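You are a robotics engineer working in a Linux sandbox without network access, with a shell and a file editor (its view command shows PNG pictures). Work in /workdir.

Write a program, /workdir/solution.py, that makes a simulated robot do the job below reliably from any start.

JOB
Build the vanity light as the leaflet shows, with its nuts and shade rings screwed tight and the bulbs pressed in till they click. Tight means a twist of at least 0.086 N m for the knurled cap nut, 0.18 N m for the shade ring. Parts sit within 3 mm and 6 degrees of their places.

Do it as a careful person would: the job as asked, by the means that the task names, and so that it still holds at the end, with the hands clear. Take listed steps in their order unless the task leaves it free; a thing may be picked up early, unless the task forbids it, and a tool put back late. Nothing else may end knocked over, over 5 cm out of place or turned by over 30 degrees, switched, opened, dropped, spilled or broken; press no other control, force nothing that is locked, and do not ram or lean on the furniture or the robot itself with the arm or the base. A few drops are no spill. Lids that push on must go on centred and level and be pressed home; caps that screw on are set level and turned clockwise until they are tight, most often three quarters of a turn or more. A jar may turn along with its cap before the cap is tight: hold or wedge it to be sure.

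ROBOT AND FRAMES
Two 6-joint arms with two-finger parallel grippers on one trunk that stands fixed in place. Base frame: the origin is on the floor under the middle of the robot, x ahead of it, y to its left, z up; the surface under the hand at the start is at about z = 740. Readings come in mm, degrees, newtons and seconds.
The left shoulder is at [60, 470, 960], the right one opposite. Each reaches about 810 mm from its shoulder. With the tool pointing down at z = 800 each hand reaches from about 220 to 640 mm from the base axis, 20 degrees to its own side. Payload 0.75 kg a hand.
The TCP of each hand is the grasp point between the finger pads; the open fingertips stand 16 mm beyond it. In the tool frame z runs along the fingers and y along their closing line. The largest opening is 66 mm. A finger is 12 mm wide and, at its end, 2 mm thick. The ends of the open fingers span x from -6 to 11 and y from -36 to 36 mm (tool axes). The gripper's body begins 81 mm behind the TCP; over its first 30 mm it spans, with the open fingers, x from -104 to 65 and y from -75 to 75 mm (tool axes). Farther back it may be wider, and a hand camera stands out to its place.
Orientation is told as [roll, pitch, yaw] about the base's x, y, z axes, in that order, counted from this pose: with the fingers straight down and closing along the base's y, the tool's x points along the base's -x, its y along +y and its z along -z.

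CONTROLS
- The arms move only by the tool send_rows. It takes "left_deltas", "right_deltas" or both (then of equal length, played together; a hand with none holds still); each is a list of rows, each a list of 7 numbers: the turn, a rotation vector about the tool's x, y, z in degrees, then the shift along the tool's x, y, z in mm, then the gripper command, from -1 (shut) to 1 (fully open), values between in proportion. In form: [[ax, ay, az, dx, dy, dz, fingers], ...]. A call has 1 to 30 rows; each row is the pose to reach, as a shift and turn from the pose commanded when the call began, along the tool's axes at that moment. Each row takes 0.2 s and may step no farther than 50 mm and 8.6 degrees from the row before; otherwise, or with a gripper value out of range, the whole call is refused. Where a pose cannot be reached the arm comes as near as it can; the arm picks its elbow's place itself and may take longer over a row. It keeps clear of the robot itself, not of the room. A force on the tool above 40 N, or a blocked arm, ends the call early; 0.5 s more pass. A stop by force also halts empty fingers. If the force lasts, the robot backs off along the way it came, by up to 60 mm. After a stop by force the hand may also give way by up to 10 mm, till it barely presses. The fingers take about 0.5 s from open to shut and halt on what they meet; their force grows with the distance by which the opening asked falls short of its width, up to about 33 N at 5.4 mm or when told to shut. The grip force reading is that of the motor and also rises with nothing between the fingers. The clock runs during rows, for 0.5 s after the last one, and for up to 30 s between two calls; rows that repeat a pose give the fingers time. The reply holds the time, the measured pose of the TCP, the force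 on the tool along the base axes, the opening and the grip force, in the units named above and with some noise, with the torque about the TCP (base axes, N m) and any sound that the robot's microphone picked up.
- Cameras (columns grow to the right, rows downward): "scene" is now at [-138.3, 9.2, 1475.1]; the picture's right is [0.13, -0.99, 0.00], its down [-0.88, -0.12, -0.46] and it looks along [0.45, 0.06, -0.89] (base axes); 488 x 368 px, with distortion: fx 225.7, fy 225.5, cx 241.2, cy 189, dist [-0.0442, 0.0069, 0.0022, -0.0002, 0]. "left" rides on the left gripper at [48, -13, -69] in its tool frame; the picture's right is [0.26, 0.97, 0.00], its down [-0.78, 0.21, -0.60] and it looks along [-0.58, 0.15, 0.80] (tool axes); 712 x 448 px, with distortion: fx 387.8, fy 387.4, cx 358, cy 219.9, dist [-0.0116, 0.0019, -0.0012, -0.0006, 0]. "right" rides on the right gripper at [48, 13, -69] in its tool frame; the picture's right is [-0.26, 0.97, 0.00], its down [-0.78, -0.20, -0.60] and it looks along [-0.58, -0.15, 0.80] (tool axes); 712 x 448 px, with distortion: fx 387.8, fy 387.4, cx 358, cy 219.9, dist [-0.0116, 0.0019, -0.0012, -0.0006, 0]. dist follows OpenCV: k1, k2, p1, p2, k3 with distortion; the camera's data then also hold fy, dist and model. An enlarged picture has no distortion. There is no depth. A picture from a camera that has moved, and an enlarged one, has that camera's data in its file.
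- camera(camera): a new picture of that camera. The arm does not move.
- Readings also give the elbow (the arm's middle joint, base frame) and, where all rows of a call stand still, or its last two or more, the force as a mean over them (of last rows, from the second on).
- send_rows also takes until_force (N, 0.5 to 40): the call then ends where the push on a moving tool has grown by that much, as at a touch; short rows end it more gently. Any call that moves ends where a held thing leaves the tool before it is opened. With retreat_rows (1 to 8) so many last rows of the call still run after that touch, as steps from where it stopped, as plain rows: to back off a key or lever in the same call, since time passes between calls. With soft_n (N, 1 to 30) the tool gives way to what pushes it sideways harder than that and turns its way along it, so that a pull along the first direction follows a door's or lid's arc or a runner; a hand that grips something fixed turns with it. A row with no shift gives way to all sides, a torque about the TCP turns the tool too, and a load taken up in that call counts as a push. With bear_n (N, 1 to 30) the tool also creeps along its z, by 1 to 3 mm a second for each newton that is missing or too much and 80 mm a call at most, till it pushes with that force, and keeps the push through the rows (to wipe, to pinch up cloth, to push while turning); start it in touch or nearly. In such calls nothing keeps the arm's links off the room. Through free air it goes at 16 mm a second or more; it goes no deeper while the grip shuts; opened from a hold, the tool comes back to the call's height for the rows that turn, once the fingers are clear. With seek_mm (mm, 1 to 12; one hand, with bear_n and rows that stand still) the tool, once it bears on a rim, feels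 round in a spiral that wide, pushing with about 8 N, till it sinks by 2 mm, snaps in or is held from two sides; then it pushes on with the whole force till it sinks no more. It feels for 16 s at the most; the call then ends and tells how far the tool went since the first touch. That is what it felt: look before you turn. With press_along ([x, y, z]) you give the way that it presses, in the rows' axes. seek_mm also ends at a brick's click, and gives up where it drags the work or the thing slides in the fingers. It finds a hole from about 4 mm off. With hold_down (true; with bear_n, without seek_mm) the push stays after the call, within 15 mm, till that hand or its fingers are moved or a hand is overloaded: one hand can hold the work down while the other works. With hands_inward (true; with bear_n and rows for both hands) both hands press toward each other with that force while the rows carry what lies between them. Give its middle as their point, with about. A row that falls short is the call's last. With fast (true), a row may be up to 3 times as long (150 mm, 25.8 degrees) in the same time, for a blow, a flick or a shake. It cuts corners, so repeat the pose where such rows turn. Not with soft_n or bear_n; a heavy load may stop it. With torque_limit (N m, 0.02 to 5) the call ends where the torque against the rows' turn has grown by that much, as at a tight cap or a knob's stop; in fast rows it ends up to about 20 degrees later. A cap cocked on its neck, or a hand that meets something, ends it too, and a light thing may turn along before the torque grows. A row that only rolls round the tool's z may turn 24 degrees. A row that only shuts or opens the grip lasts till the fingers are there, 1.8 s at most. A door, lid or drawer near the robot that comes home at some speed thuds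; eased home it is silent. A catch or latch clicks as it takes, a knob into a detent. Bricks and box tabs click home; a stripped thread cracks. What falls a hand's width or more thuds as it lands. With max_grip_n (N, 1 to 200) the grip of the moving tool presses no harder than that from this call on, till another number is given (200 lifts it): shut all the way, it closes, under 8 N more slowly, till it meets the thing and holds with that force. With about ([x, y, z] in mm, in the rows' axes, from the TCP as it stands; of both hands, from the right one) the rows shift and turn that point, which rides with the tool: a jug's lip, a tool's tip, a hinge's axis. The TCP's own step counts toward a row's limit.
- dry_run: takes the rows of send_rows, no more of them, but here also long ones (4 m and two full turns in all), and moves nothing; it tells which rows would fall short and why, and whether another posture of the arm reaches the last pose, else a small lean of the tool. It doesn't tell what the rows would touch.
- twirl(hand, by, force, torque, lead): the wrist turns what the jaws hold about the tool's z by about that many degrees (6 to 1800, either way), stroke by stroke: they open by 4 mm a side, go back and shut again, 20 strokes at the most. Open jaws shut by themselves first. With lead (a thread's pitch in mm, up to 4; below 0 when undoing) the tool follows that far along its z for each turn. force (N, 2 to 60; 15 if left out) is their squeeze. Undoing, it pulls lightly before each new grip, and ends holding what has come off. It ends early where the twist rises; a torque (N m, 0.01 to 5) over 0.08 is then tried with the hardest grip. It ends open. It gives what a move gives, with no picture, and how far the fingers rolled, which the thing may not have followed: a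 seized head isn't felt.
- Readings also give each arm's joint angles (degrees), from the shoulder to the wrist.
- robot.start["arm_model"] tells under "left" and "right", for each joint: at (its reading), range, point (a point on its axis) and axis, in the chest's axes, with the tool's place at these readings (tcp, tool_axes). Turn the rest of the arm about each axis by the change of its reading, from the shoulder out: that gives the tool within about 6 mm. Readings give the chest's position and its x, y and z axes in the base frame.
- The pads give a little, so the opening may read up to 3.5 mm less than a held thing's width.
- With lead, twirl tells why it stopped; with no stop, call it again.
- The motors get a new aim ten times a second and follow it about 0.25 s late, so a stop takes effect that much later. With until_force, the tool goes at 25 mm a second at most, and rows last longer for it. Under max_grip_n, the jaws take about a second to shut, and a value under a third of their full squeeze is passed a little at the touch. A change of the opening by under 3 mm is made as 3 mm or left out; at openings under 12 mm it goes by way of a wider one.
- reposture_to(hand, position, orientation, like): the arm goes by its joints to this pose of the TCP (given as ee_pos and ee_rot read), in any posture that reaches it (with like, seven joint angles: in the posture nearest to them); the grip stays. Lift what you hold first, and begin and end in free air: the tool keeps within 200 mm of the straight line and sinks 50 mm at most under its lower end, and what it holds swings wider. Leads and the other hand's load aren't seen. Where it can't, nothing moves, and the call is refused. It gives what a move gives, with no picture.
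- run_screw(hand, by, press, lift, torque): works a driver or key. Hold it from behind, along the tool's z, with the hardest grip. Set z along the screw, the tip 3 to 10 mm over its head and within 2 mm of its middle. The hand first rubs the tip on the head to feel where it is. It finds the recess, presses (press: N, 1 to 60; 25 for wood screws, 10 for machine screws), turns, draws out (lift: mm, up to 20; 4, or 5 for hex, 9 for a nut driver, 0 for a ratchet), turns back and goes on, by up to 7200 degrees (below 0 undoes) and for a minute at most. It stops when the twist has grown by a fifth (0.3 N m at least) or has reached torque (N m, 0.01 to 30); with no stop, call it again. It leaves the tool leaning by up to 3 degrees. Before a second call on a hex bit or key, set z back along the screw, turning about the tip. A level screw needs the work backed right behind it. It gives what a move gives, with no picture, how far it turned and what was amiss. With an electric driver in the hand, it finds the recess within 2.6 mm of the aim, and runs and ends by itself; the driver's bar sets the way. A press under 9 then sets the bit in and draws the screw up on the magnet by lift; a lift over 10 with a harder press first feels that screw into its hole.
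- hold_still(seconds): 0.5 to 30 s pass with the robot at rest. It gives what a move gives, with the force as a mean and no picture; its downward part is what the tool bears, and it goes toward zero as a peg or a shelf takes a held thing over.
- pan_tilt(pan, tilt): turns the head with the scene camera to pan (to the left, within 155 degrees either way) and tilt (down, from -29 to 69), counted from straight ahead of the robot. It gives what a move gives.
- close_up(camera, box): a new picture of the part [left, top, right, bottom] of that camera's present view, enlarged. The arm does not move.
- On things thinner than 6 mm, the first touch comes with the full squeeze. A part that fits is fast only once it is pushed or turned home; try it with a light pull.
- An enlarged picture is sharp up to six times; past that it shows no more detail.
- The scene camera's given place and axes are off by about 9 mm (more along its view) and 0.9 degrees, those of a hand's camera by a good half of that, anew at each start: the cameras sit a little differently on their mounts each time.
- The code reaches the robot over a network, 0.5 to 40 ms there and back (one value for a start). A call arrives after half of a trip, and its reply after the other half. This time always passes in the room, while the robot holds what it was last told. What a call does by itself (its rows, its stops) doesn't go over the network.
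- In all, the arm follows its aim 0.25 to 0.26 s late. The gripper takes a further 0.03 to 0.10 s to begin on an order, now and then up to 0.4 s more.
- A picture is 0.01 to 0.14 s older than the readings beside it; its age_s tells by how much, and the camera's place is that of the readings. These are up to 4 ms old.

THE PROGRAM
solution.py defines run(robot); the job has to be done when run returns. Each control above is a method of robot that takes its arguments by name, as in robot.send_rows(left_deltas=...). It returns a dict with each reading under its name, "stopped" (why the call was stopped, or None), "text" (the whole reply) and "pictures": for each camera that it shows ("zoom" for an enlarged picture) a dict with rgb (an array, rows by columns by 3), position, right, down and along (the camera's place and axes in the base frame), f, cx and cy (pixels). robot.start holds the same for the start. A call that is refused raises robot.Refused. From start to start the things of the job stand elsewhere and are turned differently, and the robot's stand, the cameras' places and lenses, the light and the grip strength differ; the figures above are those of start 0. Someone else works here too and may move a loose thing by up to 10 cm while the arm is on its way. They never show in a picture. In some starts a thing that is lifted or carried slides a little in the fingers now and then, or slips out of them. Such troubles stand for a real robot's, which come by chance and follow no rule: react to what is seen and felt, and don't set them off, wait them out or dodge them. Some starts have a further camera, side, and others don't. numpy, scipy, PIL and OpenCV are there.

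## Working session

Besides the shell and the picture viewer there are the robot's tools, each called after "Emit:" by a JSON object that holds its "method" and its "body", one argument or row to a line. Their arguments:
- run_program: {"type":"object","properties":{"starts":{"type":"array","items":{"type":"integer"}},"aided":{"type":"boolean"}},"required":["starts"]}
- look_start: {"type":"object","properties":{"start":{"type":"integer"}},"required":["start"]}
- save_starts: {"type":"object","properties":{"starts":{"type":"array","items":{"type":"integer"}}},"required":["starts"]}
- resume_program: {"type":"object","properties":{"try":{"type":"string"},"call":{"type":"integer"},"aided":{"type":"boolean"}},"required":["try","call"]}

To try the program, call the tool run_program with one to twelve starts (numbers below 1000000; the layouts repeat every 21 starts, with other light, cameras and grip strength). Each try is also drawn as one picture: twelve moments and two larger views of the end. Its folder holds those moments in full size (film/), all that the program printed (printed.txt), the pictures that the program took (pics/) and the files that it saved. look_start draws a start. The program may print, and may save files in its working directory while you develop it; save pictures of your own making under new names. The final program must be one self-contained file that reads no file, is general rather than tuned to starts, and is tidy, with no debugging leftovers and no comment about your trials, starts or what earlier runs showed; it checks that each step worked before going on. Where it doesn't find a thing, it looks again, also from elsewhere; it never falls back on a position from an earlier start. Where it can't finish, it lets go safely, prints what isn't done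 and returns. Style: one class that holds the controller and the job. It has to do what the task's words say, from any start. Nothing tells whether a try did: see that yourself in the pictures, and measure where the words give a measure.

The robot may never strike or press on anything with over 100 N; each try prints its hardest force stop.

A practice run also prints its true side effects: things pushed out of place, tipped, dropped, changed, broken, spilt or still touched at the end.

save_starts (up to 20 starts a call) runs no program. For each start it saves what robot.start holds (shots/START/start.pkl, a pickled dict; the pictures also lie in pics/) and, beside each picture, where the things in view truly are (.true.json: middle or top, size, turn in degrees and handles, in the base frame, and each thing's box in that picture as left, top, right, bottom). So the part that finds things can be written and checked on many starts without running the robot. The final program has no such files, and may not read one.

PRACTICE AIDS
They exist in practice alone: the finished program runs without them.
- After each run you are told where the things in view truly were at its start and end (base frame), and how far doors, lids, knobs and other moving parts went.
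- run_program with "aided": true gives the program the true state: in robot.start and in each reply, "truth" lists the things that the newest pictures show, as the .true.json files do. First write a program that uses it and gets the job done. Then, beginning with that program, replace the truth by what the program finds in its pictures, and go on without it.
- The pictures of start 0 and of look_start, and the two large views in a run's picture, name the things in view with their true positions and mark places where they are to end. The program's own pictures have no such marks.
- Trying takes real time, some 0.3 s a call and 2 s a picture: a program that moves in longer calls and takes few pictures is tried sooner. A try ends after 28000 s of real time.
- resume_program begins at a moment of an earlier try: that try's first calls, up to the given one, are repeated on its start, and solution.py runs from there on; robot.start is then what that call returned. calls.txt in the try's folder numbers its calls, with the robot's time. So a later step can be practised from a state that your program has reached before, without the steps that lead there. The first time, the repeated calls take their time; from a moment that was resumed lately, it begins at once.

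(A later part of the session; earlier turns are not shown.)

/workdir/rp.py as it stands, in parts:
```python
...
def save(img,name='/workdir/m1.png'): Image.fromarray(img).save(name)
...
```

```bash
cd /workdir; ls runs/032_start213 runs/032_start213/film; head -c 1500 runs/032_start213/calls.txt; echo; tail -n 5 runs/032_start213/calls.txt | cut -c1-300; cat tw.py
```

```text
runs/032_start213:
calls.txt
film
film.png
pics
printed.txt
solution.py

runs/032_start213/film:
00_0s.png
01_59s.png
02_88s.png
03_133s.png
04_190s.png
05_239s.png
06_334s.png
07_413s.png
08_566s.png
09_779s.png
10_866s.png
11_967s.png
1 1.2 s reposture_to
2 2.2 s hold_still
3 3.5 s reposture_to
4 4.5 s hold_still
5 4.5 s camera
6 4.6 s close_up
7 4.6 s close_up
8 4.6 s close_up
9 4.7 s camera
10 4.7 s close_up
11 4.7 s close_up
12 4.7 s close_up
13 6.3 s send_rows
14 6.3 s camera
15 6.3 s close_up
16 6.3 s close_up
17 6.4 s close_up
18 6.4 s camera
19 6.5 s close_up
20 6.5 s close_up
21 6.5 s close_up
22 8.5 s send_rows
23 8.5 s camera
24 8.5 s close_up
25 8.5 s close_up
26 8.6 s close_up
27 8.6 s camera
28 8.6 s close_up
29 8.7 s close_up
30 8.7 s close_up
31 37.4 s send_rows
32 39.3 s send_rows
33 39.4 s camera
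34 41.3 s send_rows
35 42.7 s send_rows
36 44.0 s send_rows
37 45.3 s send_rows
38 45.3 s camera
39 47.2 s send_rows
40 47.9 s send_rows
41 48.7 s send_rows
42 49.5 s send_rows
43 50.6 s send_rows
44 51.5 s send_rows
45 52.7 s send_rows
46 53.6 s send_rows
47 54.9 s send_rows
48 57.3 s send_rows
49 59.4 s send_rows
50 59.4 s camera
51 61.4 s send_rows
52 62.3 s send_rows
53 63.4 s send_rows
54 67.2 s send_rows
55 67.2 s camera
56 68.6 s send_rows
57 69.3 s send_rows
58 70.2 s send_rows
59 70.9 s send_rows
60 71.8 s send_rows
61 74.0 s send_rows
62 75.3 s send_rows
63 78.2 s send_rows
64 80.8 s send_rows
65 80.8 s camera
66 82.0 s send_rows
67 82.7 s send_rows
68 83.7 s send_rows
69 85.0 s send_rows
70 88.1 s send_rows
71 91.6 s send_rows
72 93.1 s send_rows
73 96.7 s send_rows
74 100.2 s send_rows
75 101.5 s send_rows
76 105.4 s send_rows
77 108.9 s send_rows
78 110.5 s send_rows
79 113.6 s send_r
668 962.2 s send_rows
669 963.5 s send_rows
670 964.6 s send_rows
671 964.6 s camera
672 967.1 s send_rows
import sys,glob,re,numpy as np
out={'nut':[],'ring':[]}; free={'nut':[],'ring':[]}
for d in sorted(sum((glob.glob(f'/workdir/runs/{p}_*/notes.txt') for p in sys.argv[1:]),[])):
    cur=None; L=open(d).read().split('\n')
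    for l in L+['POST end -25.]']:
        if 'POST' in l or 'PICK' in l or 'HITCH' in l:
            if cur and cur[1]:
                (free if 'not tight' in l else out)[cur[0]].append((d[14:26],cur[1]))
            cur=None
            m=re.search(r'POST (nut|ring).*-25\.\]',l)
            if m: cur=(m[1],[])
        m=re.search(r'twist (\S+)',l)
        if m and cur: cur[1].append(float(m[1]))
for k in out:
    print(k,len(out[k]),'peaks',sorted(round(max(t),2) for _,t in out[k]))
    for n,t in sorted(out[k],key=lambda x:max(x[1]))[:6]: print('   ',n,t)
    for n,t in free[k]: print('  free',n,'max %.2f mean %.2f n%d'%(max(t),np.mean(t),len(t)))
```

View /workdir/runs/032_start213/film.png

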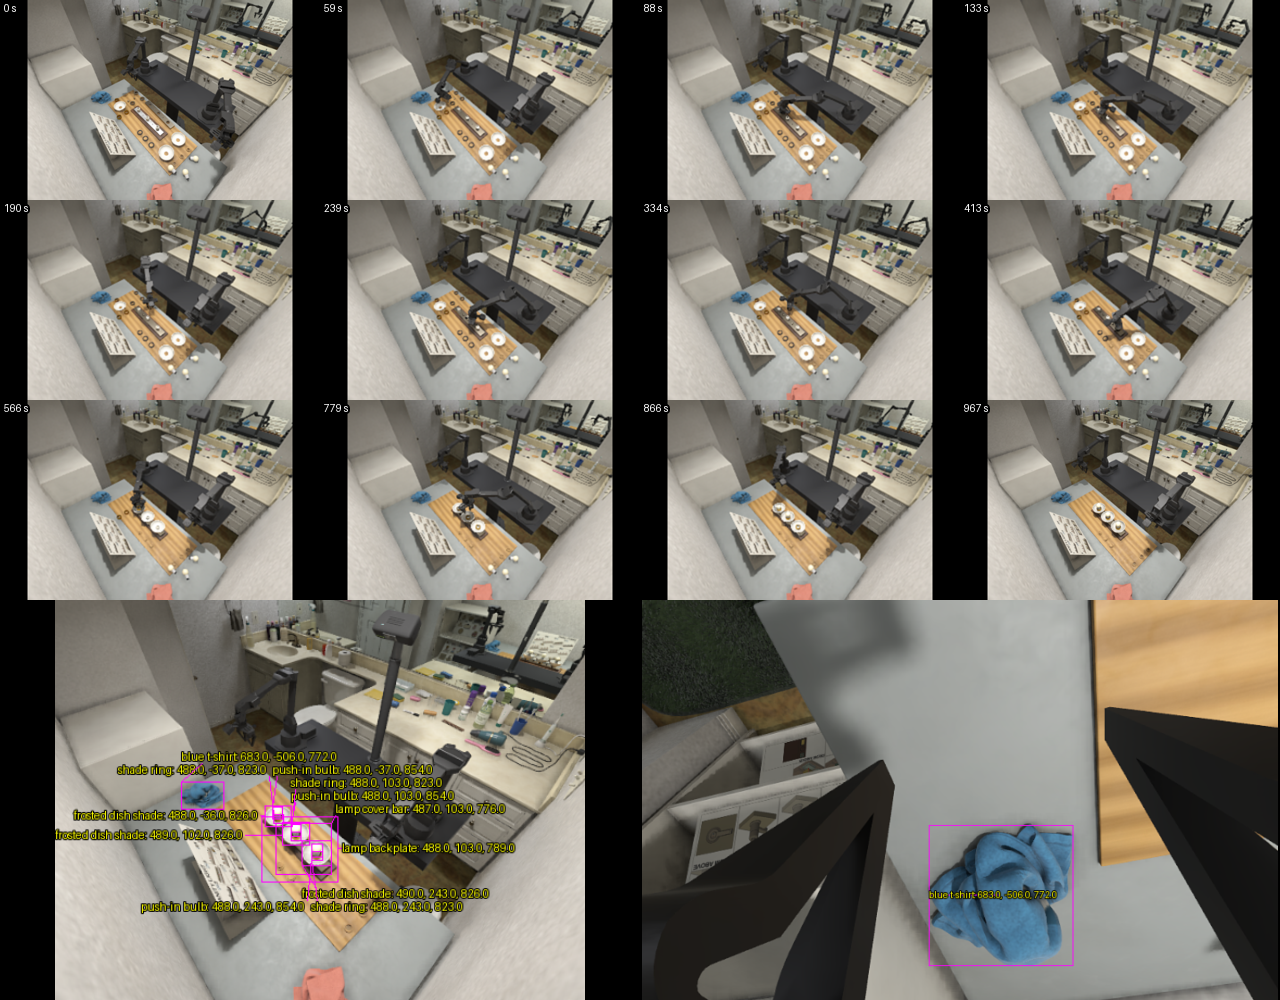

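```bash
cd /workdir; rm -f m1.png m2.png; python3 - <<'EOF'
import glob,os,numpy as np
from PIL import Image,ImageDraw
def mont(files,cols,w,h,out):
    M=Image.new('RGB',(cols*w,((len(files)+cols-1)//cols)*h))
    for k,(n,f) in enumerate(files):
        im=Image.open(f).convert('RGB'); im.thumbnail((w,h)); ImageDraw.Draw(im).text((4,4),n,fill=(255,255,0)); M.paste(im,(k%cols*w,k//cols*h))
    M.save(out)
ds=sorted(glob.glob('runs/032_start*'))
mont([(d[-3:],sorted(glob.glob(d+'/film/*.png'))[-1]) for d in ds],4,488,368,'m1.png')
mont([(d[-3:],sorted(glob.glob(d+'/pics/*.png'),key=lambda f:int(os.path.basename(f).split('_')[0]))[-1]) for d in ds],4,475,299,'m2.png')
EOF
```

```text
(no output)
```

View /workdir/m1.png

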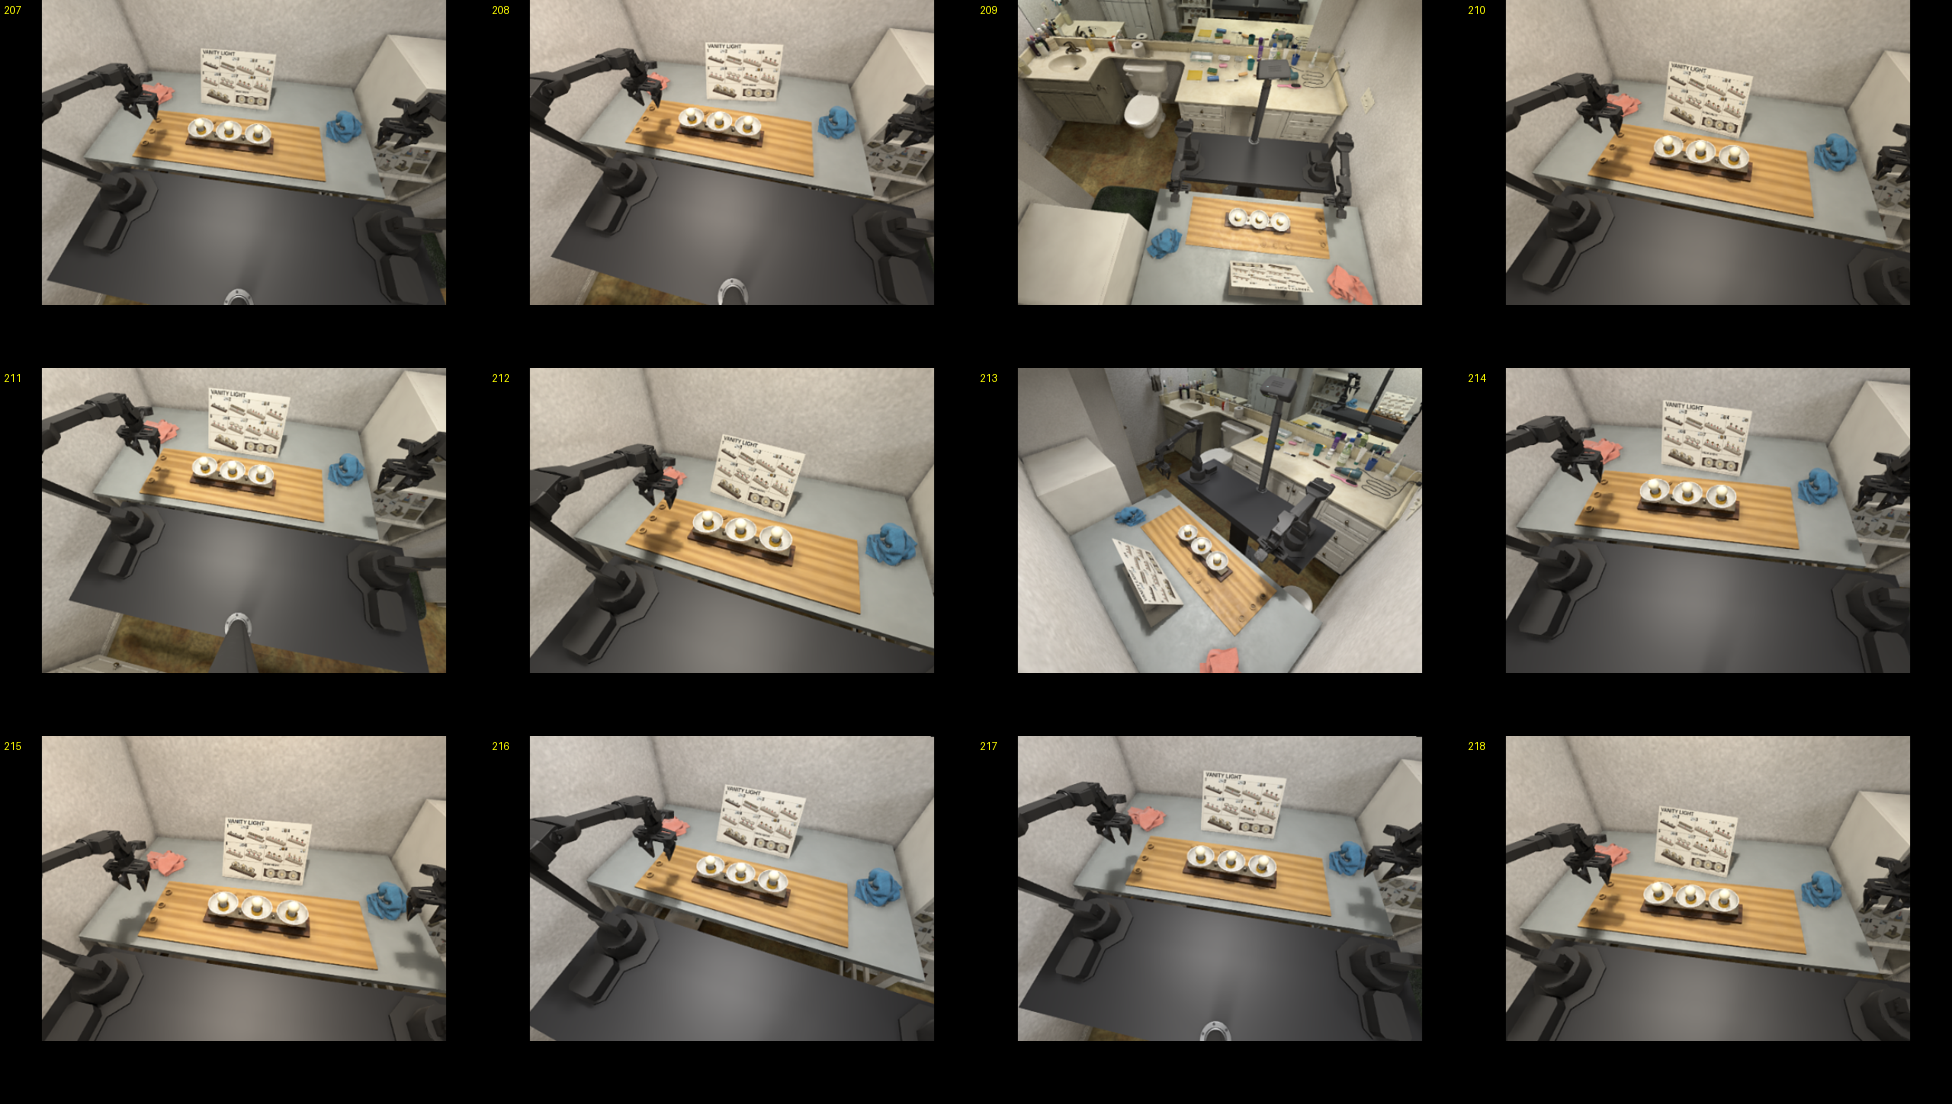

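View /workdir/m2.png

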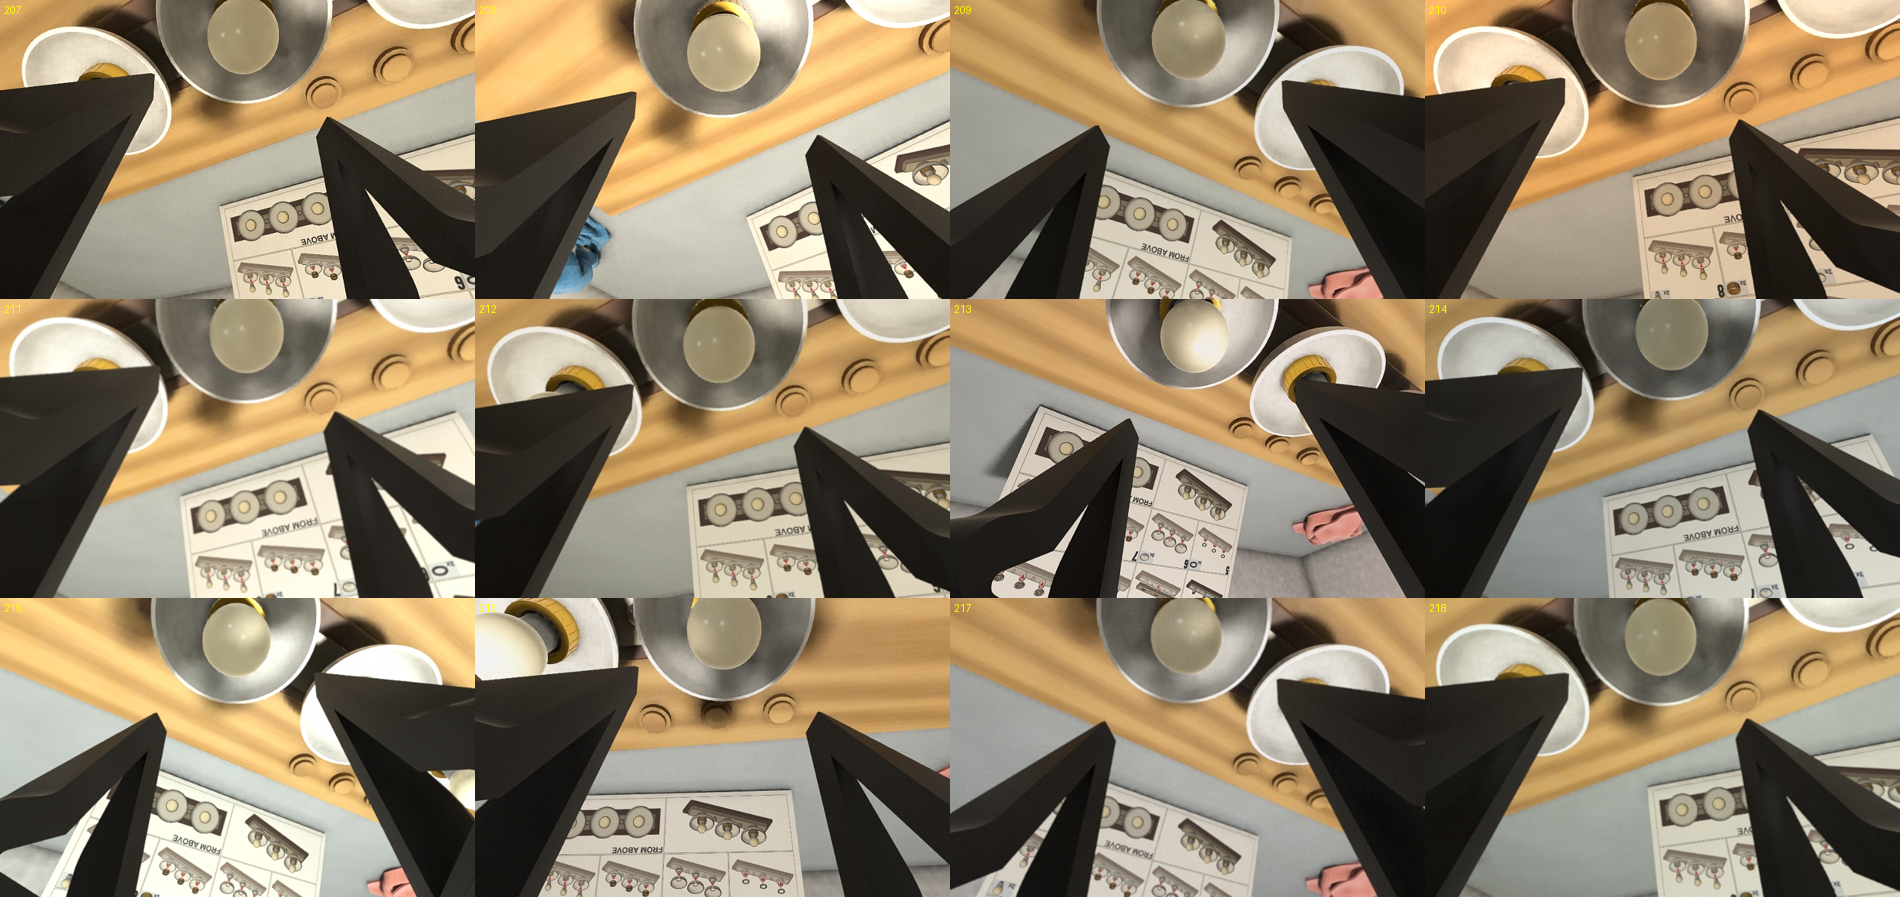

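Emit:
{"method": "run_program", "body": {
  "starts": [219,220,221,222,223,224,225,226,227,228,229,230],
  "aided": false
}}

```text
start 219: the program ran to its end; ended at 937 s after 692 calls; force stops 0; side effects: none; picture: runs/033_start219/film.png
truly, at the start (base frame, mm): lamp cover bar middle [377.0, 200.0, 760.0], turned -90.0 degrees; socket cup middle [363.0, -67.0, 758.0], turned 157.0 degrees; shade gasket middle [623.0, 405.0, 759.0], turned 90.0 degrees; frosted dish shade middle [420.0, 525.0, 766.0], turned 90.0 degrees; socket cup middle [327.0, -166.0, 756.0], turned -136.0 degrees; shade gasket middle [623.0, 325.0, 759.0], turned 90.0 degrees; frosted dish shade middle [590.0, 525.0, 766.0], turned 90.0 degrees; socket cup middle [457.0, -166.0, 758.0], turned -103.0 degrees; shade gasket middle [623.0, 245.0, 759.0], turned 90.0 degrees; frosted dish shade middle [670.0, -115.0, 766.0], turned 166.0 degrees; knurled cap nut middle [542.0, -162.0, 759.0], turned -10.0 degrees; knurled cap nut middle [440.0, -71.0, 759.0], turned -129.0 degrees; shade ring middle [549.0, -86.0, 759.0], turned -148.0 degrees; push-in bulb middle [661.0, 695.0, 763.0], turned 36.0 degrees; shade ring middle [604.0, 150.0, 759.0], turned 3.0 degrees; push-in bulb middle [330.0, 682.0, 765.0], turned 153.0 degrees
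truly, at the end (base frame, mm): lamp cover bar middle [491.0, 203.0, 776.0], turned -90.0 degrees; socket cup middle [491.0, 62.0, 796.0], turned 162.0 degrees; shade gasket middle [492.0, 201.0, 807.0], turned 69.0 degrees; frosted dish shade middle [492.0, 201.0, 826.0], turned 148.0 degrees; socket cup middle [492.0, 201.0, 796.0], turned -179.0 degrees; shade gasket middle [492.0, 341.0, 807.0], turned -123.0 degrees; frosted dish shade middle [491.0, 341.0, 826.0], turned 66.0 degrees; socket cup middle [492.0, 341.0, 796.0], turned -52.0 degrees; shade gasket middle [492.0, 62.0, 807.0], turned 72.0 degrees; frosted dish shade middle [491.0, 60.0, 826.0], turned 174.0 degrees; knurled cap nut middle [492.0, 272.0, 796.0], turned 38.0 degrees; knurled cap nut middle [492.0, 132.0, 796.0], turned -163.0 degrees; shade ring middle [492.0, 62.0, 823.0], turned 171.0 degrees; push-in bulb middle [492.0, 202.0, 854.0], turned 145.0 degrees; shade ring middle [492.0, 342.0, 823.0], turned 54.0 degrees; push-in bulb middle [492.0, 62.0, 854.0], turned 118.0 degrees
At 392 s: the gasket slipped out of the fingers.
At 546 s: the fingers missed the shade.
At 565 s: the shade is not where it was.
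At 594 s: the shade lies otherwise in the fingers.
The vanity light is built.

start 220: the program ran to its end; ended at 829 s after 591 calls; force stops 0; side effects: none; picture: runs/033_start220/film.png
truly, at the start (base frame, mm): lamp cover bar middle [327.0, 250.0, 760.0], turned -90.0 degrees; socket cup middle [506.0, -91.0, 758.0], turned 38.0 degrees; shade gasket middle [573.0, 455.0, 759.0], turned 90.0 degrees; frosted dish shade middle [314.0, 754.0, 762.0], turned 47.0 degrees; socket cup middle [347.0, -142.0, 758.0], turned 74.0 degrees; shade gasket middle [573.0, 375.0, 759.0], turned 90.0 degrees; frosted dish shade middle [540.0, 575.0, 766.0], turned 90.0 degrees; socket cup middle [420.0, -40.0, 758.0], turned 90.0 degrees; shade gasket middle [573.0, 295.0, 759.0], turned 90.0 degrees; frosted dish shade middle [629.0, -87.0, 765.0], turned -172.0 degrees; knurled cap nut middle [436.0, -103.0, 759.0], turned 146.0 degrees; knurled cap nut middle [431.0, -311.0, 750.0], turned -120.0 degrees; shade ring middle [572.0, 109.0, 759.0], turned 91.0 degrees; push-in bulb middle [269.0, 514.0, 763.0], turned -58.0 degrees; shade ring middle [633.0, 174.0, 757.0], turned 4.0 degrees; push-in bulb middle [696.0, 576.0, 759.0], turned 106.0 degrees
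truly, at the end (base frame, mm): lamp cover bar middle [443.0, 251.0, 776.0], turned -91.0 degrees; socket cup middle [443.0, 251.0, 796.0], turned 89.0 degrees; shade gasket middle [442.0, 250.0, 807.0], turned 54.0 degrees; frosted dish shade middle [442.0, 112.0, 826.0], turned -48.0 degrees; socket cup middle [444.0, 390.0, 796.0], turned -67.0 degrees; shade gasket middle [444.0, 391.0, 807.0], turned 66.0 degrees; frosted dish shade middle [443.0, 252.0, 826.0], turned 53.0 degrees; socket cup middle [442.0, 111.0, 796.0], turned 101.0 degrees; frosted dish shade middle [445.0, 391.0, 826.0], turned 115.0 degrees; knurled cap nut middle [442.0, 181.0, 796.0], turned -93.0 degrees; shade ring middle [442.0, 111.0, 823.0], turned 31.0 degrees; push-in bulb middle [442.0, 251.0, 854.0], turned 121.0 degrees; shade ring middle [443.0, 391.0, 823.0], turned -127.0 degrees; push-in bulb middle [442.0, 111.0, 854.0], turned -173.0 degrees; shade ring middle [442.0, 251.0, 823.0], turned 77.0 degrees; push-in bulb middle [443.0, 391.0, 854.0], turned 62.0 degrees
At 171 s: the nut is not where it was.
At 507 s: the shade lies otherwise in the fingers.
The vanity light is built.

start 221: the program ran to its end; ended at 859 s after 611 calls; force stops 0; side effects: none; picture: runs/033_start221/film.png
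truly, at the start (base frame, mm): lamp cover bar middle [327.0, 350.0, 760.0], turned -90.0 degrees; socket cup middle [349.0, -36.0, 758.0], turned 57.0 degrees; shade gasket middle [573.0, 555.0, 759.0], turned 90.0 degrees; frosted dish shade middle [370.0, 675.0, 766.0], turned 90.0 degrees; socket cup middle [363.0, -139.0, 754.0], turned 60.0 degrees; shade gasket middle [573.0, 475.0, 759.0], turned 90.0 degrees; frosted dish shade middle [540.0, 675.0, 766.0], turned 90.0 degrees; socket cup middle [420.0, 60.0, 758.0], turned 90.0 degrees; shade gasket middle [573.0, 395.0, 759.0], turned 90.0 degrees; frosted dish shade middle [642.0, 2.0, 763.0], turned 101.0 degrees; knurled cap nut middle [451.0, 9.0, 759.0], turned 25.0 degrees; knurled cap nut middle [324.0, 99.0, 759.0], turned -65.0 degrees; shade ring middle [573.0, 305.0, 759.0], turned 90.0 degrees; push-in bulb middle [489.0, 796.0, 772.0], turned 63.0 degrees; shade ring middle [607.0, 213.0, 759.0], turned 24.0 degrees; push-in bulb middle [303.0, 796.0, 768.0], turned 169.0 degrees
truly, at the end (base frame, mm): lamp cover bar middle [441.0, 350.0, 776.0], turned -90.0 degrees; frosted dish shade middle [442.0, 352.0, 826.0], turned -27.0 degrees; frosted dish shade middle [441.0, 210.0, 826.0], turned 30.0 degrees; frosted dish shade middle [441.0, 490.0, 826.0], turned -30.0 degrees; knurled cap nut middle [441.0, 281.0, 796.0], turned -139.0 degrees; knurled cap nut middle [441.0, 421.0, 796.0], turned -51.0 degrees; shade ring middle [441.0, 351.0, 823.0], turned 63.0 degrees; push-in bulb middle [441.0, 491.0, 854.0], turned -52.0 degrees; shade ring middle [440.0, 211.0, 823.0], turned -85.0 degrees; push-in bulb middle [440.0, 211.0, 854.0], turned 86.0 degrees; shade ring middle [441.0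, 491.0, 823.0], turned -151.0 degrees; push-in bulb middle [441.0, 351.0, 854.0], turned 61.0 degrees; lamp backplate middle [441.0, 351.0, 789.0], turned -90.0 degrees; lamp parts board middle [455.0, 350.0, 751.0], turned -90.0 degrees; blue t-shirt middle [633.0, -256.0, 772.0], its own corners (two of the hem, then the upper outer ends) [[554.0, -260.0, 741.0], [626.0, -252.0, 741.0], [682.0, -354.0, 741.0], [578.0, -179.0, 741.0]], the middle of its top edge [717.0, -279.0, 745.0], 21% lying open
At 153 s: the nut is not tight yet.
At 480 s: the shade slipped out of the fingers.
At 522 s: the shade lies otherwise in the fingers.
The vanity light is built.

start 222: the program ran to its end; ended at 1072 s after 762 calls; force stops 0; side effects: none; picture: runs/033_start222/film.png
truly, at the start (base frame, mm): lamp cover bar middle [327.0, 150.0, 760.0], turned -90.0 degrees; socket cup middle [622.0, -81.0, 758.0], turned 175.0 degrees; shade gasket middle [573.0, 355.0, 759.0], turned 90.0 degrees; frosted dish shade middle [326.0, 470.0, 766.0], turned -177.0 degrees; socket cup middle [281.0, -300.0, 757.0], turned 82.0 degrees; shade gasket middle [573.0, 275.0, 759.0], turned 90.0 degrees; frosted dish shade middle [540.0, 475.0, 766.0], turned 90.0 degrees; socket cup middle [404.0, -150.0, 758.0], turned -99.0 degrees; shade gasket middle [573.0, 195.0, 759.0], turned 90.0 degrees; frosted dish shade middle [545.0, -185.0, 766.0], turned 90.0 degrees; knurled cap nut middle [456.0, -226.0, 759.0], turned 142.0 degrees; knurled cap nut middle [375.0, -238.0, 759.0], turned -86.0 degrees; shade ring middle [573.0, 105.0, 759.0], turned 90.0 degrees; push-in bulb middle [417.0, 656.0, 759.0], turned -142.0 degrees; shade ring middle [538.0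, 1.0, 759.0], turned 95.0 degrees; push-in bulb middle [723.0, 495.0, 759.0], turned 76.0 degrees
truly, at the end (base frame, mm): lamp cover bar middle [438.0, 153.0, 776.0], turned -90.0 degrees; socket cup middle [438.0, 292.0, 796.0], turned -105.0 degrees; frosted dish shade middle [437.0, 153.0, 826.0], turned -103.0 degrees; frosted dish shade middle [438.0, 291.0, 826.0], turned 122.0 degrees; socket cup middle [439.0, 152.0, 796.0], turned -70.0 degrees; shade gasket middle [437.0, 292.0, 807.0], turned 158.0 degrees; frosted dish shade middle [441.0, 13.0, 826.0], turned 80.0 degrees; knurled cap nut middle [438.0, 223.0, 796.0], turned -176.0 degrees; shade ring middle [438.0, 293.0, 823.0], turned -177.0 degrees; push-in bulb middle [438.0, 293.0, 854.0], turned -69.0 degrees; shade ring middle [439.0, 153.0, 823.0], turned -167.0 degrees; push-in bulb middle [440.0, 13.0, 854.0], turned 61.0 degrees; shade ring middle [440.0, 13.0, 823.0], turned 11.0 degrees; push-in bulb middle [439.0, 153.0, 854.0], turned 133.0 degrees; blue t-shirt middle [633.0, -455.0, 772.0], its own corners (two of the hem, then the upper outer ends) [[554.0, -460.0, 741.0], [626.0, -452.0, 741.0], [683.0, -554.0, 741.0], [578.0, -379.0, 741.0]], the middle of its top edge [717.0, -478.0, 745.0], 21% lying open; lamp backplate middle [439.0, 153.0, 789.0], turned -90.0 degrees
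At 425 s: the gasket slipped out of the fingers.
At 472 s: the gasket slipped out of the fingers.
At 504 s: the gasket slipped out of the fingers.
At 522 s: no gasket can be reached.
At 547 s: the gasket is not where it was.
At 584 s: the gasket is not where it was.
At 626 s: the fingers missed the gasket.
At 646 s: the gasket is not seen on its seat.
At 682 s: the shade is not where it was.
At 961 s: the ring is not tight yet.
The vanity light is built.

start 223: the program ran to its end; ended at 918 s after 656 calls; force stops 0; side effects: none; picture: runs/033_start223/film.png
truly, at the start (base frame, mm): lamp cover bar middle [327.0, 250.0, 760.0], turned -90.0 degrees; socket cup middle [366.0, -201.0, 758.0], turned -97.0 degrees; shade gasket middle [573.0, 455.0, 759.0], turned 90.0 degrees; frosted dish shade middle [382.0, 572.0, 766.0], turned -21.0 degrees; socket cup middle [277.0, -122.0, 756.0], turned -145.0 degrees; shade gasket middle [573.0, 375.0, 759.0], turned 90.0 degrees; frosted dish shade middle [540.0, 575.0, 766.0], turned 90.0 degrees; socket cup middle [395.0, -50.0, 758.0], turned 101.0 degrees; shade gasket middle [573.0, 295.0, 759.0], turned 90.0 degrees; frosted dish shade middle [595.0, -125.0, 766.0], turned -165.0 degrees; knurled cap nut middle [470.0, -101.0, 759.0], turned 80.0 degrees; knurled cap nut middle [305.0, -213.0, 759.0], turned -139.0 degrees; shade ring middle [573.0, 205.0, 759.0], turned 90.0 degrees; push-in bulb middle [328.0, 715.0, 771.0], turned -18.0 degrees; shade ring middle [636.0, 117.0, 756.0], turned -80.0 degrees; push-in bulb middle [594.0, 676.0, 768.0], turned -98.0 degrees
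truly, at the end (base frame, mm): lamp cover bar middle [442.0, 251.0, 776.0], turned -90.0 degrees; socket cup middle [442.0, 250.0, 796.0], turned -46.0 degrees; shade gasket middle [441.0, 251.0, 807.0], turned 50.0 degrees; frosted dish shade middle [443.0, 252.0, 826.0], turned -173.0 degrees; socket cup middle [443.0, 391.0, 796.0], turned 132.0 degrees; shade gasket middle [440.0, 111.0, 807.0], turned 35.0 degrees; frosted dish shade middle [442.0, 111.0, 826.0], turned 43.0 degrees; socket cup middle [441.0, 110.0, 796.0], turned 131.0 degrees; shade gasket middle [442.0, 391.0, 807.0], turned 89.0 degrees; frosted dish shade middle [444.0, 391.0, 826.0], turned -50.0 degrees; knurled cap nut middle [441.0, 181.0, 796.0], turned 104.0 degrees; knurled cap nut middle [442.0, 321.0, 796.0], turned -99.0 degrees; shade ring middle [442.0, 391.0, 823.0], turned -111.0 degrees; push-in bulb middle [441.0, 251.0, 854.0], turned -58.0 degrees; shade ring middle [441.0, 111.0, 823.0], turned -89.0 degrees; push-in bulb middle [441.0, 111.0, 854.0], turned -154.0 degrees
At 202 s: the nut is not tight yet.
The vanity light is built.

start 224: the program ran to its end; ended at 850 s after 592 calls; force stops 0; side effects: none; picture: runs/033_start224/film.png
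truly, at the start (base frame, mm): lamp cover bar middle [336.0, 241.0, 760.0], turned -86.0 degrees; socket cup middle [291.0, -24.0, 758.0], turned 50.0 degrees; shade gasket middle [573.0, 455.0, 759.0], turned 90.0 degrees; frosted dish shade middle [574.0, 754.0, 762.0], turned -81.0 degrees; socket cup middle [370.0, -177.0, 758.0], turned -170.0 degrees; shade gasket middle [573.0, 375.0, 759.0], turned 90.0 degrees; frosted dish shade middle [510.0, 598.0, 766.0], turned 84.0 degrees; socket cup middle [406.0, -36.0, 758.0], turned -20.0 degrees; shade gasket middle [573.0, 295.0, 759.0], turned 90.0 degrees; frosted dish shade middle [597.0, -81.0, 766.0], turned -79.0 degrees; knurled cap nut middle [486.0, -74.0, 759.0], turned -100.0 degrees; knurled cap nut middle [316.0, -196.0, 759.0], turned 5.0 degrees; shade ring middle [612.0, 225.0, 759.0], turned 141.0 degrees; push-in bulb middle [320.0, 734.0, 763.0], turned 100.0 degrees; shade ring middle [564.0, 154.0, 759.0], turned 179.0 degrees; push-in bulb middle [453.0, 771.0, 759.0], turned 25.0 degrees
truly, at the end (base frame, mm): lamp cover bar middle [434.0, 253.0, 776.0], turned -91.0 degrees; socket cup middle [434.0, 251.0, 796.0], turned 90.0 degrees; shade gasket middle [434.0, 251.0, 807.0], turned 66.0 degrees; frosted dish shade middle [431.0, 113.0, 826.0], turned -133.0 degrees; socket cup middle [436.0, 391.0, 796.0], turned -52.0 degrees; shade gasket middle [432.0, 112.0, 807.0], turned 51.0 degrees; frosted dish shade middle [434.0, 251.0, 826.0], turned 88.0 degrees; socket cup middle [432.0, 111.0, 796.0], turned -31.0 degrees; shade gasket middle [436.0, 391.0, 807.0], turned 7.0 degrees; frosted dish shade middle [437.0, 392.0, 826.0], turned -124.0 degrees; knurled cap nut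 middle [433.0, 182.0, 796.0], turned -74.0 degrees; shade ring middle [432.0, 112.0, 823.0], turned 119.0 degrees; push-in bulb middle [436.0, 392.0, 854.0], turned 52.0 degrees; shade ring middle [434.0, 252.0, 823.0], turned 177.0 degrees; push-in bulb middle [434.0, 252.0, 854.0], turned -4.0 degrees; shade ring middle [436.0, 392.0, 823.0], turned 129.0 degrees
The vanity light is built.

start 225: the program ran to its end; ended at 860 s after 612 calls; force stops 0; side effects: none; picture: runs/033_start225/film.png
truly, at the start (base frame, mm): lamp cover bar middle [327.0, 250.0, 760.0], turned -90.0 degrees; socket cup middle [292.0, -43.0, 758.0], turned 165.0 degrees; shade gasket middle [573.0, 455.0, 759.0], turned 90.0 degrees; frosted dish shade middle [370.0, 575.0, 766.0], turned 90.0 degrees; socket cup middle [379.0, -172.0, 758.0], turned -2.0 degrees; shade gasket middle [573.0, 375.0, 759.0], turned 90.0 degrees; frosted dish shade middle [527.0, 610.0, 766.0], turned 87.0 degrees; socket cup middle [467.0, -32.0, 758.0], turned 56.0 degrees; shade gasket middle [573.0, 295.0, 759.0], turned 90.0 degrees; frosted dish shade middle [606.0, -139.0, 766.0], turned 46.0 degrees; knurled cap nut middle [420.0, -120.0, 759.0], turned 90.0 degrees; shade ring middle [563.0, 199.0, 759.0], turned -33.0 degrees; push-in bulb middle [443.0, 786.0, 759.0], turned -178.0 degrees; shade ring middle [573.0, 125.0, 759.0], turned 90.0 degrees; push-in bulb middle [282.0, 735.0, 763.0], turned -143.0 degrees; shade ring middle [553.0, 58.0, 759.0], turned 59.0 degrees
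truly, at the end (base frame, mm): lamp cover bar middle [438.0, 251.0, 776.0], turned -90.0 degrees; frosted dish shade middle [439.0, 111.0, 826.0], turned 123.0 degrees; frosted dish shade middle [438.0, 249.0, 826.0], turned 40.0 degrees; socket cup middle [438.0, 110.0, 796.0], turned 27.0 degrees; frosted dish shade middle [438.0, 389.0, 826.0], turned 87.0 degrees; shade ring middle [439.0, 250.0, 823.0], turned 108.0 degrees; push-in bulb middle [439.0, 110.0, 854.0], turned 127.0 degrees; shade ring middle [438.0, 390.0, 823.0], turned -21.0 degrees; push-in bulb middle [438.0, 390.0, 854.0], turned 35.0 degrees; shade ring middle [439.0, 110.0, 823.0], turned -53.0 degrees; push-in bulb middle [439.0, 250.0, 854.0], turned 52.0 degrees; lamp backplate middle [439.0, 250.0, 789.0], turned -90.0 degrees; lamp parts board middle [455.0, 250.0, 751.0], turned -90.0 degrees; blue t-shirt middle [633.0, -356.0, 772.0], its own corners (two of the hem, then the upper outer ends) [[554.0, -360.0, 741.0], [626.0, -352.0, 741.0], [682.0, -454.0, 741.0], [578.0, -279.0, 741.0]], the middle of its top edge [717.0, -379.0, 745.0], 21% lying open
The vanity light is built.

start 226: the program ran to its end; ended at 913 s after 654 calls; force stops 0; side effects: none; picture: runs/033_start226/film.png
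truly, at the start (base frame, mm): lamp cover bar middle [327.0, 50.0, 760.0], turned -90.0 degrees; socket cup middle [366.0, -366.0, 758.0], turned 85.0 degrees; shade gasket middle [573.0, 255.0, 759.0], turned 90.0 degrees; frosted dish shade middle [370.0, 375.0, 766.0], turned 90.0 degrees; socket cup middle [477.0, -418.0, 758.0], turned 171.0 degrees; shade gasket middle [573.0, 175.0, 759.0], turned 90.0 degrees; frosted dish shade middle [540.0, 375.0, 766.0], turned 90.0 degrees; socket cup middle [473.0, -318.0, 758.0], turned -15.0 degrees; shade gasket middle [573.0, 95.0, 759.0], turned 90.0 degrees; frosted dish shade middle [623.0, -266.0, 766.0], turned -72.0 degrees; knurled cap nut middle [411.0, -297.0, 759.0], turned 167.0 degrees; knurled cap nut middle [546.0, -375.0, 759.0], turned -144.0 degrees; shade ring middle [712.0, 323.0, 750.0], turned 19.0 degrees; push-in bulb middle [341.0, 572.0, 759.0], turned 33.0 degrees; shade ring middle [594.0, -47.0, 759.0], turned 27.0 degrees; push-in bulb middle [414.0, 562.0, 759.0], turned -161.0 degrees
truly, at the end (base frame, mm): lamp cover bar middle [437.0, 49.0, 776.0], turned -91.0 degrees; frosted dish shade middle [442.0, 189.0, 826.0], turned -30.0 degrees; shade gasket middle [435.0, -91.0, 807.0], turned 82.0 degrees; frosted dish shade middle [439.0, 49.0, 826.0], turned 19.0 degrees; socket cup middle [436.0, -91.0, 796.0], turned 16.0 degrees; shade gasket middle [438.0, 48.0, 807.0], turned -141.0 degrees; frosted dish shade middle [436.0, -91.0, 826.0], turned -19.0 degrees; push-in bulb middle [435.0, -92.0, 854.0], turned -180.0 degrees; shade ring middle [440.0, 188.0, 823.0], turned -6.0 degrees; push-in bulb middle [440.0, 188.0, 854.0], turned -163.0 degrees; shade ring middle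 [435.0, -92.0, 823.0], turned 27.0 degrees; push-in bulb middle [438.0, 48.0, 854.0], turned -138.0 degrees; blue t-shirt middle [633.0, -556.0, 772.0], its own corners (two of the hem, then the upper outer ends) [[554.0, -560.0, 741.0], [626.0, -552.0, 741.0], [682.0, -654.0, 741.0], [578.0, -479.0, 741.0]], the middle of its top edge [717.0, -579.0, 745.0], 21% lying open
At 156 s: the nut is not tight yet.
At 458 s: the fingers missed the gasket.
The vanity light is built.

start 227: the program ran to its end; ended at 933 s after 634 calls; force stops 0; side effects: none; picture: runs/033_start227/film.png
truly, at the start (base frame, mm): lamp cover bar middle [327.0, 200.0, 760.0], turned -90.0 degrees; socket cup middle [299.0, -124.0, 758.0], turned 13.0 degrees; shade gasket middle [573.0, 405.0, 759.0], turned 90.0 degrees; frosted dish shade middle [336.0, 518.0, 766.0], turned -83.0 degrees; socket cup middle [308.0, -219.0, 758.0], turned 96.0 degrees; shade gasket middle [573.0, 325.0, 759.0], turned 90.0 degrees; frosted dish shade middle [516.0, 541.0, 766.0], turned -180.0 degrees; socket cup middle [420.0, -90.0, 758.0], turned 90.0 degrees; shade gasket middle [573.0, 245.0, 759.0], turned 90.0 degrees; frosted dish shade middle [557.0, -208.0, 766.0], turned -8.0 degrees; knurled cap nut middle [421.0, -144.0, 759.0], turned -129.0 degrees; knurled cap nut middle [523.0, -10.0, 759.0], turned -83.0 degrees; shade ring middle [575.0, 72.0, 759.0], turned 90.0 degrees; push-in bulb middle [282.0, 608.0, 764.0], turned -82.0 degrees; shade ring middle [502.0, -64.0, 759.0], turned 86.0 degrees; push-in bulb middle [405.0, 726.0, 759.0], turned 35.0 degrees
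truly, at the end (base frame, mm): lamp cover bar middle [439.0, 202.0, 776.0], turned -90.0 degrees; socket cup middle [440.0, 341.0, 796.0], turned -98.0 degrees; shade gasket middle [440.0, 202.0, 807.0], turned -111.0 degrees; frosted dish shade middle [441.0, 201.0, 826.0], turned 121.0 degrees; socket cup middle [439.0, 61.0, 796.0], turned -105.0 degrees; shade gasket middle [440.0, 342.0, 807.0], turned 68.0 degrees; frosted dish shade middle [440.0, 62.0, 826.0], turned 66.0 degrees; socket cup middle [439.0, 202.0, 796.0], turned -120.0 degrees; shade gasket middle [439.0, 61.0, 807.0], turned 58.0 degrees; frosted dish shade middle [440.0, 342.0, 826.0], turned 86.0 degrees; knurled cap nut middle [439.0, 271.0, 796.0], turned 79.0 degrees; shade ring middle [439.0, 341.0, 823.0], turned -41.0 degrees; push-in bulb middle [439.0, 61.0, 854.0], turned 117.0 degrees; shade ring middle [439.0, 61.0, 823.0], turned 44.0 degrees; push-in bulb middle [439.0, 201.0, 854.0], turned -144.0 degrees; shade ring middle [439.0, 201.0, 823.0], turned 82.0 degrees
At 369 s: the gasket slipped out of the fingers.
At 388 s: the gasket slipped out of the fingers.
The vanity light is built.

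start 228: the program ran to its end; ended at 906 s after 642 calls; force stops 0; side effects: none; picture: runs/033_start228/film.png
truly, at the start (base frame, mm): lamp cover bar middle [332.0, 110.0, 760.0], turned -85.0 degrees; socket cup middle [313.0, -313.0, 758.0], turned 78.0 degrees; shade gasket middle [573.0, 355.0, 759.0], turned 90.0 degrees; frosted dish shade middle [370.0, 475.0, 766.0], turned 90.0 degrees; socket cup middle [291.0, -225.0, 758.0], turned -32.0 degrees; shade gasket middle [573.0, 275.0, 759.0], turned 90.0 degrees; frosted dish shade middle [540.0, 475.0, 766.0], turned 90.0 degrees; socket cup middle [396.0, -215.0, 758.0], turned 135.0 degrees; shade gasket middle [573.0, 195.0, 759.0], turned 90.0 degrees; frosted dish shade middle [588.0, -259.0, 766.0], turned -159.0 degrees; knurled cap nut middle [458.0, -208.0, 759.0], turned 109.0 degrees; knurled cap nut middle [515.0, -87.0, 759.0], turned 95.0 degrees; shade ring middle [603.0, 93.0, 759.0], turned 155.0 degrees; push-in bulb middle [659.0, 412.0, 759.0], turned -74.0 degrees; shade ring middle [531.0, 76.0, 759.0], turned 99.0 degrees; push-in bulb middle [487.0, 716.0, 759.0], turned -91.0 degrees
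truly, at the end (base frame, mm): lamp cover bar middle [440.0, 151.0, 776.0], turned -90.0 degrees; socket cup middle [440.0, 290.0, 796.0], turned 39.0 degrees; shade gasket middle [440.0, 290.0, 807.0], turned 9.0 degrees; frosted dish shade middle [442.0, 291.0, 826.0], turned -54.0 degrees; socket cup middle [441.0, 11.0, 796.0], turned -152.0 degrees; shade gasket middle [440.0, 151.0, 807.0], turned 58.0 degrees; frosted dish shade middle [442.0, 151.0, 826.0], turned -1.0 degrees; socket cup middle [440.0, 151.0, 796.0], turned 137.0 degrees; shade gasket middle [440.0, 11.0, 807.0], turned 96.0 degrees; frosted dish shade middle [441.0, 10.0, 826.0], turned -167.0 degrees; knurled cap nut middle [440.0, 221.0, 796.0], turned 105.0 degrees; knurled cap nut middle [440.0, 81.0, 796.0], turned 62.0 degrees; shade ring middle [441.0, 11.0, 823.0], turned 138.0 degrees; push-in bulb middle [441.0, 11.0, 854.0], turned 139.0 degrees; shade ring middle [440.0, 151.0, 823.0], turned -140.0 degrees; push-in bulb middle [440.0, 291.0, 854.0], turned 171.0 degrees
At 389 s: the gasket slipped out of the fingers.
At 502 s: the gasket is not seen on its seat.
The vanity light is built.

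start 229: the program ran to its end; ended at 1828 s after 1462 calls; force stops 0; side effects: none; picture: runs/033_start229/film.png
truly, at the start (base frame, mm): lamp cover bar middle [303.0, 235.0, 760.0], turned -87.0 degrees; socket cup middle [330.0, -284.0, 755.0], turned 8.0 degrees; shade gasket middle [573.0, 405.0, 759.0], turned 90.0 degrees; frosted dish shade middle [370.0, 525.0, 766.0], turned 90.0 degrees; socket cup middle [322.0, -91.0, 758.0], turned 79.0 degrees; shade gasket middle [573.0, 325.0, 759.0], turned 90.0 degrees; frosted dish shade middle [655.0, 544.0, 762.0], turned 161.0 degrees; socket cup middle [420.0, -90.0, 758.0], turned 90.0 degrees; shade gasket middle [573.0, 245.0, 759.0], turned 90.0 degrees; frosted dish shade middle [545.0, -135.0, 766.0], turned 90.0 degrees; knurled cap nut middle [442.0, -143.0, 759.0], turned 72.0 degrees; knurled cap nut middle [657.0, -99.0, 750.0], turned -115.0 degrees; shade ring middle [545.0, 99.0, 759.0], turned 116.0 degrees; push-in bulb middle [499.0, 510.0, 768.0], turned 172.0 degrees; shade ring middle [633.0, -16.0, 757.0], turned 178.0 degrees; push-in bulb middle [520.0, 745.0, 759.0], turned 159.0 degrees
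truly, at the end (base frame, mm): lamp cover bar middle [441.0, 201.0, 776.0], turned -90.0 degrees; socket cup middle [330.0, -284.0, 755.0], turned 8.0 degrees; shade gasket middle [573.0, 405.0, 759.0], turned 90.0 degrees; frosted dish shade middle [370.0, 525.0, 766.0], turned 90.0 degrees; socket cup middle [322.0, -91.0, 758.0], turned 79.0 degrees; shade gasket middle [573.0, 325.0, 759.0], turned 90.0 degrees; frosted dish shade middle [655.0, 544.0, 762.0], turned 161.0 degrees; socket cup middle [420.0, -90.0, 758.0], turned 90.0 degrees; shade gasket middle [573.0, 245.0, 759.0], turned 90.0 degrees; frosted dish shade middle [545.0, -135.0, 766.0], turned 90.0 degrees; shade ring middle [545.0, 99.0, 759.0], turned 116.0 degrees; push-in bulb middle [499.0, 510.0, 768.0], turned 172.0 degrees; shade ring middle [633.0, -16.0, 757.0], turned 179.0 degrees; push-in bulb middle [520.0, 745.0, 759.0], turned 159.0 degrees; shade ring middle [487.0, -263.0, 759.0], turned -88.0 degrees; push-in bulb middle [340.0, 791.0, 759.0], turned 176.0 degrees
At 180 s: the nut is not where it was.
At 221 s: the nut is not where it was.
At 262 s: the nut is not where it was.
At 348 s: a nut was not found.
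At 446 s: a nut was not found.
At 544 s: a nut was not found.
At 640 s: a nut was not found.
At 737 s: a nut was not found.
At 835 s: a nut was not found.
At 932 s: a nut was not found.
At 1028 s: a nut was not found.
At 1123 s: a nut was not found.
At 1216 s: a nut was not found.
At 1310 s: a nut was not found.
At 1409 s: a nut was not found.
At 1531 s: the nut is not where it was.
At 1617 s: a nut was not found.
At 1715 s: a nut was not found.
At 1814 s: a nut was not found.
Stopped: a nut was not found.
Not done: nut, cup, cup, cup, gasket, gasket, gasket, shade, shade, shade, ring, ring, ring, bulb, bulb, bulb.

start 230: the program ran to its end; ended at 981 s after 725 calls; force stops 1, the hardest at 40 N; side effects: none; picture: runs/033_start230/film.png
truly, at the start (base frame, mm): lamp cover bar middle [327.0, 50.0, 760.0], turned -90.0 degrees; socket cup middle [310.0, -244.0, 758.0], turned 42.0 degrees; shade gasket middle [573.0, 255.0, 759.0], turned 90.0 degrees; frosted dish shade middle [370.0, 375.0, 766.0], turned 90.0 degrees; socket cup middle [304.0, -352.0, 758.0], turned -54.0 degrees; shade gasket middle [573.0, 175.0, 759.0], turned 90.0 degrees; frosted dish shade middle [570.0, 375.0, 766.0], turned 167.0 degrees; socket cup middle [420.0, -240.0, 758.0], turned 90.0 degrees; shade gasket middle [573.0, 95.0, 759.0], turned 90.0 degrees; frosted dish shade middle [590.0, -343.0, 766.0], turned 155.0 degrees; knurled cap nut middle [466.0, -328.0, 759.0], turned 146.0 degrees; knurled cap nut middle [646.0, -228.0, 750.0], turned 159.0 degrees; shade ring middle [550.0, 23.0, 759.0], turned 55.0 degrees; push-in bulb middle [291.0, 486.0, 767.0], turned 159.0 degrees; shade ring middle [547.0, -125.0, 759.0], turned 114.0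 degrees; push-in bulb middle [337.0, 628.0, 759.0], turned 170.0 degrees
truly, at the end (base frame, mm): lamp cover bar middle [408.0, 64.0, 776.0], turned 90.0 degrees; socket cup middle [408.0, 63.0, 796.0], turned -56.0 degrees; shade gasket middle [407.0, 203.0, 807.0], turned 59.0 degrees; frosted dish shade middle [409.0, 203.0, 826.0], turned -42.0 degrees; socket cup middle [408.0, 204.0, 796.0], turned -82.0 degrees; shade gasket middle [409.0, -76.0, 807.0], turned 40.0 degrees; frosted dish shade middle [408.0, 64.0, 826.0], turned 123.0 degrees; socket cup middle [410.0, -76.0, 796.0], turned 111.0 degrees; shade gasket middle [409.0, 63.0, 807.0], turned -143.0 degrees; frosted dish shade middle [409.0, -76.0, 826.0], turned -165.0 degrees; knurled cap nut middle [408.0, 133.0, 796.0], turned -145.0 degrees; shade ring middle [407.0, 203.0, 823.0], turned -83.0 degrees; push-in bulb middle [408.0, 63.0, 854.0], turned 152.0 degrees; shade ring middle [409.0, -77.0, 823.0], turned 85.0 degrees; push-in bulb middle [409.0, -77.0, 854.0], turned 151.0 degrees; shade ring middle [408.0, 63.0, 823.0], turned -4.0 degrees
At 73 s: the bar did not go onto its post.
At 74 s: a move was cut short: stopped in row 3 (left hand): the force on the tool passed its limit at 40 N (the readings are from after the stop); the commanded pose is now the measured one.
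At 76 s: a move was cut short: stopped in row 5 (left hand): the arm was blocked; the commanded pose is now the measured one.
At 79 s: the bar lies otherwise in the fingers.
At 87 s: the hand did not get to its place.
At 215 s: the nut is not tight yet.
At 522 s: the gasket does not come up.
At 526 s: the gasket is not where it was.
At 541 s: the fingers missed the gasket.
The vanity light is built.
```

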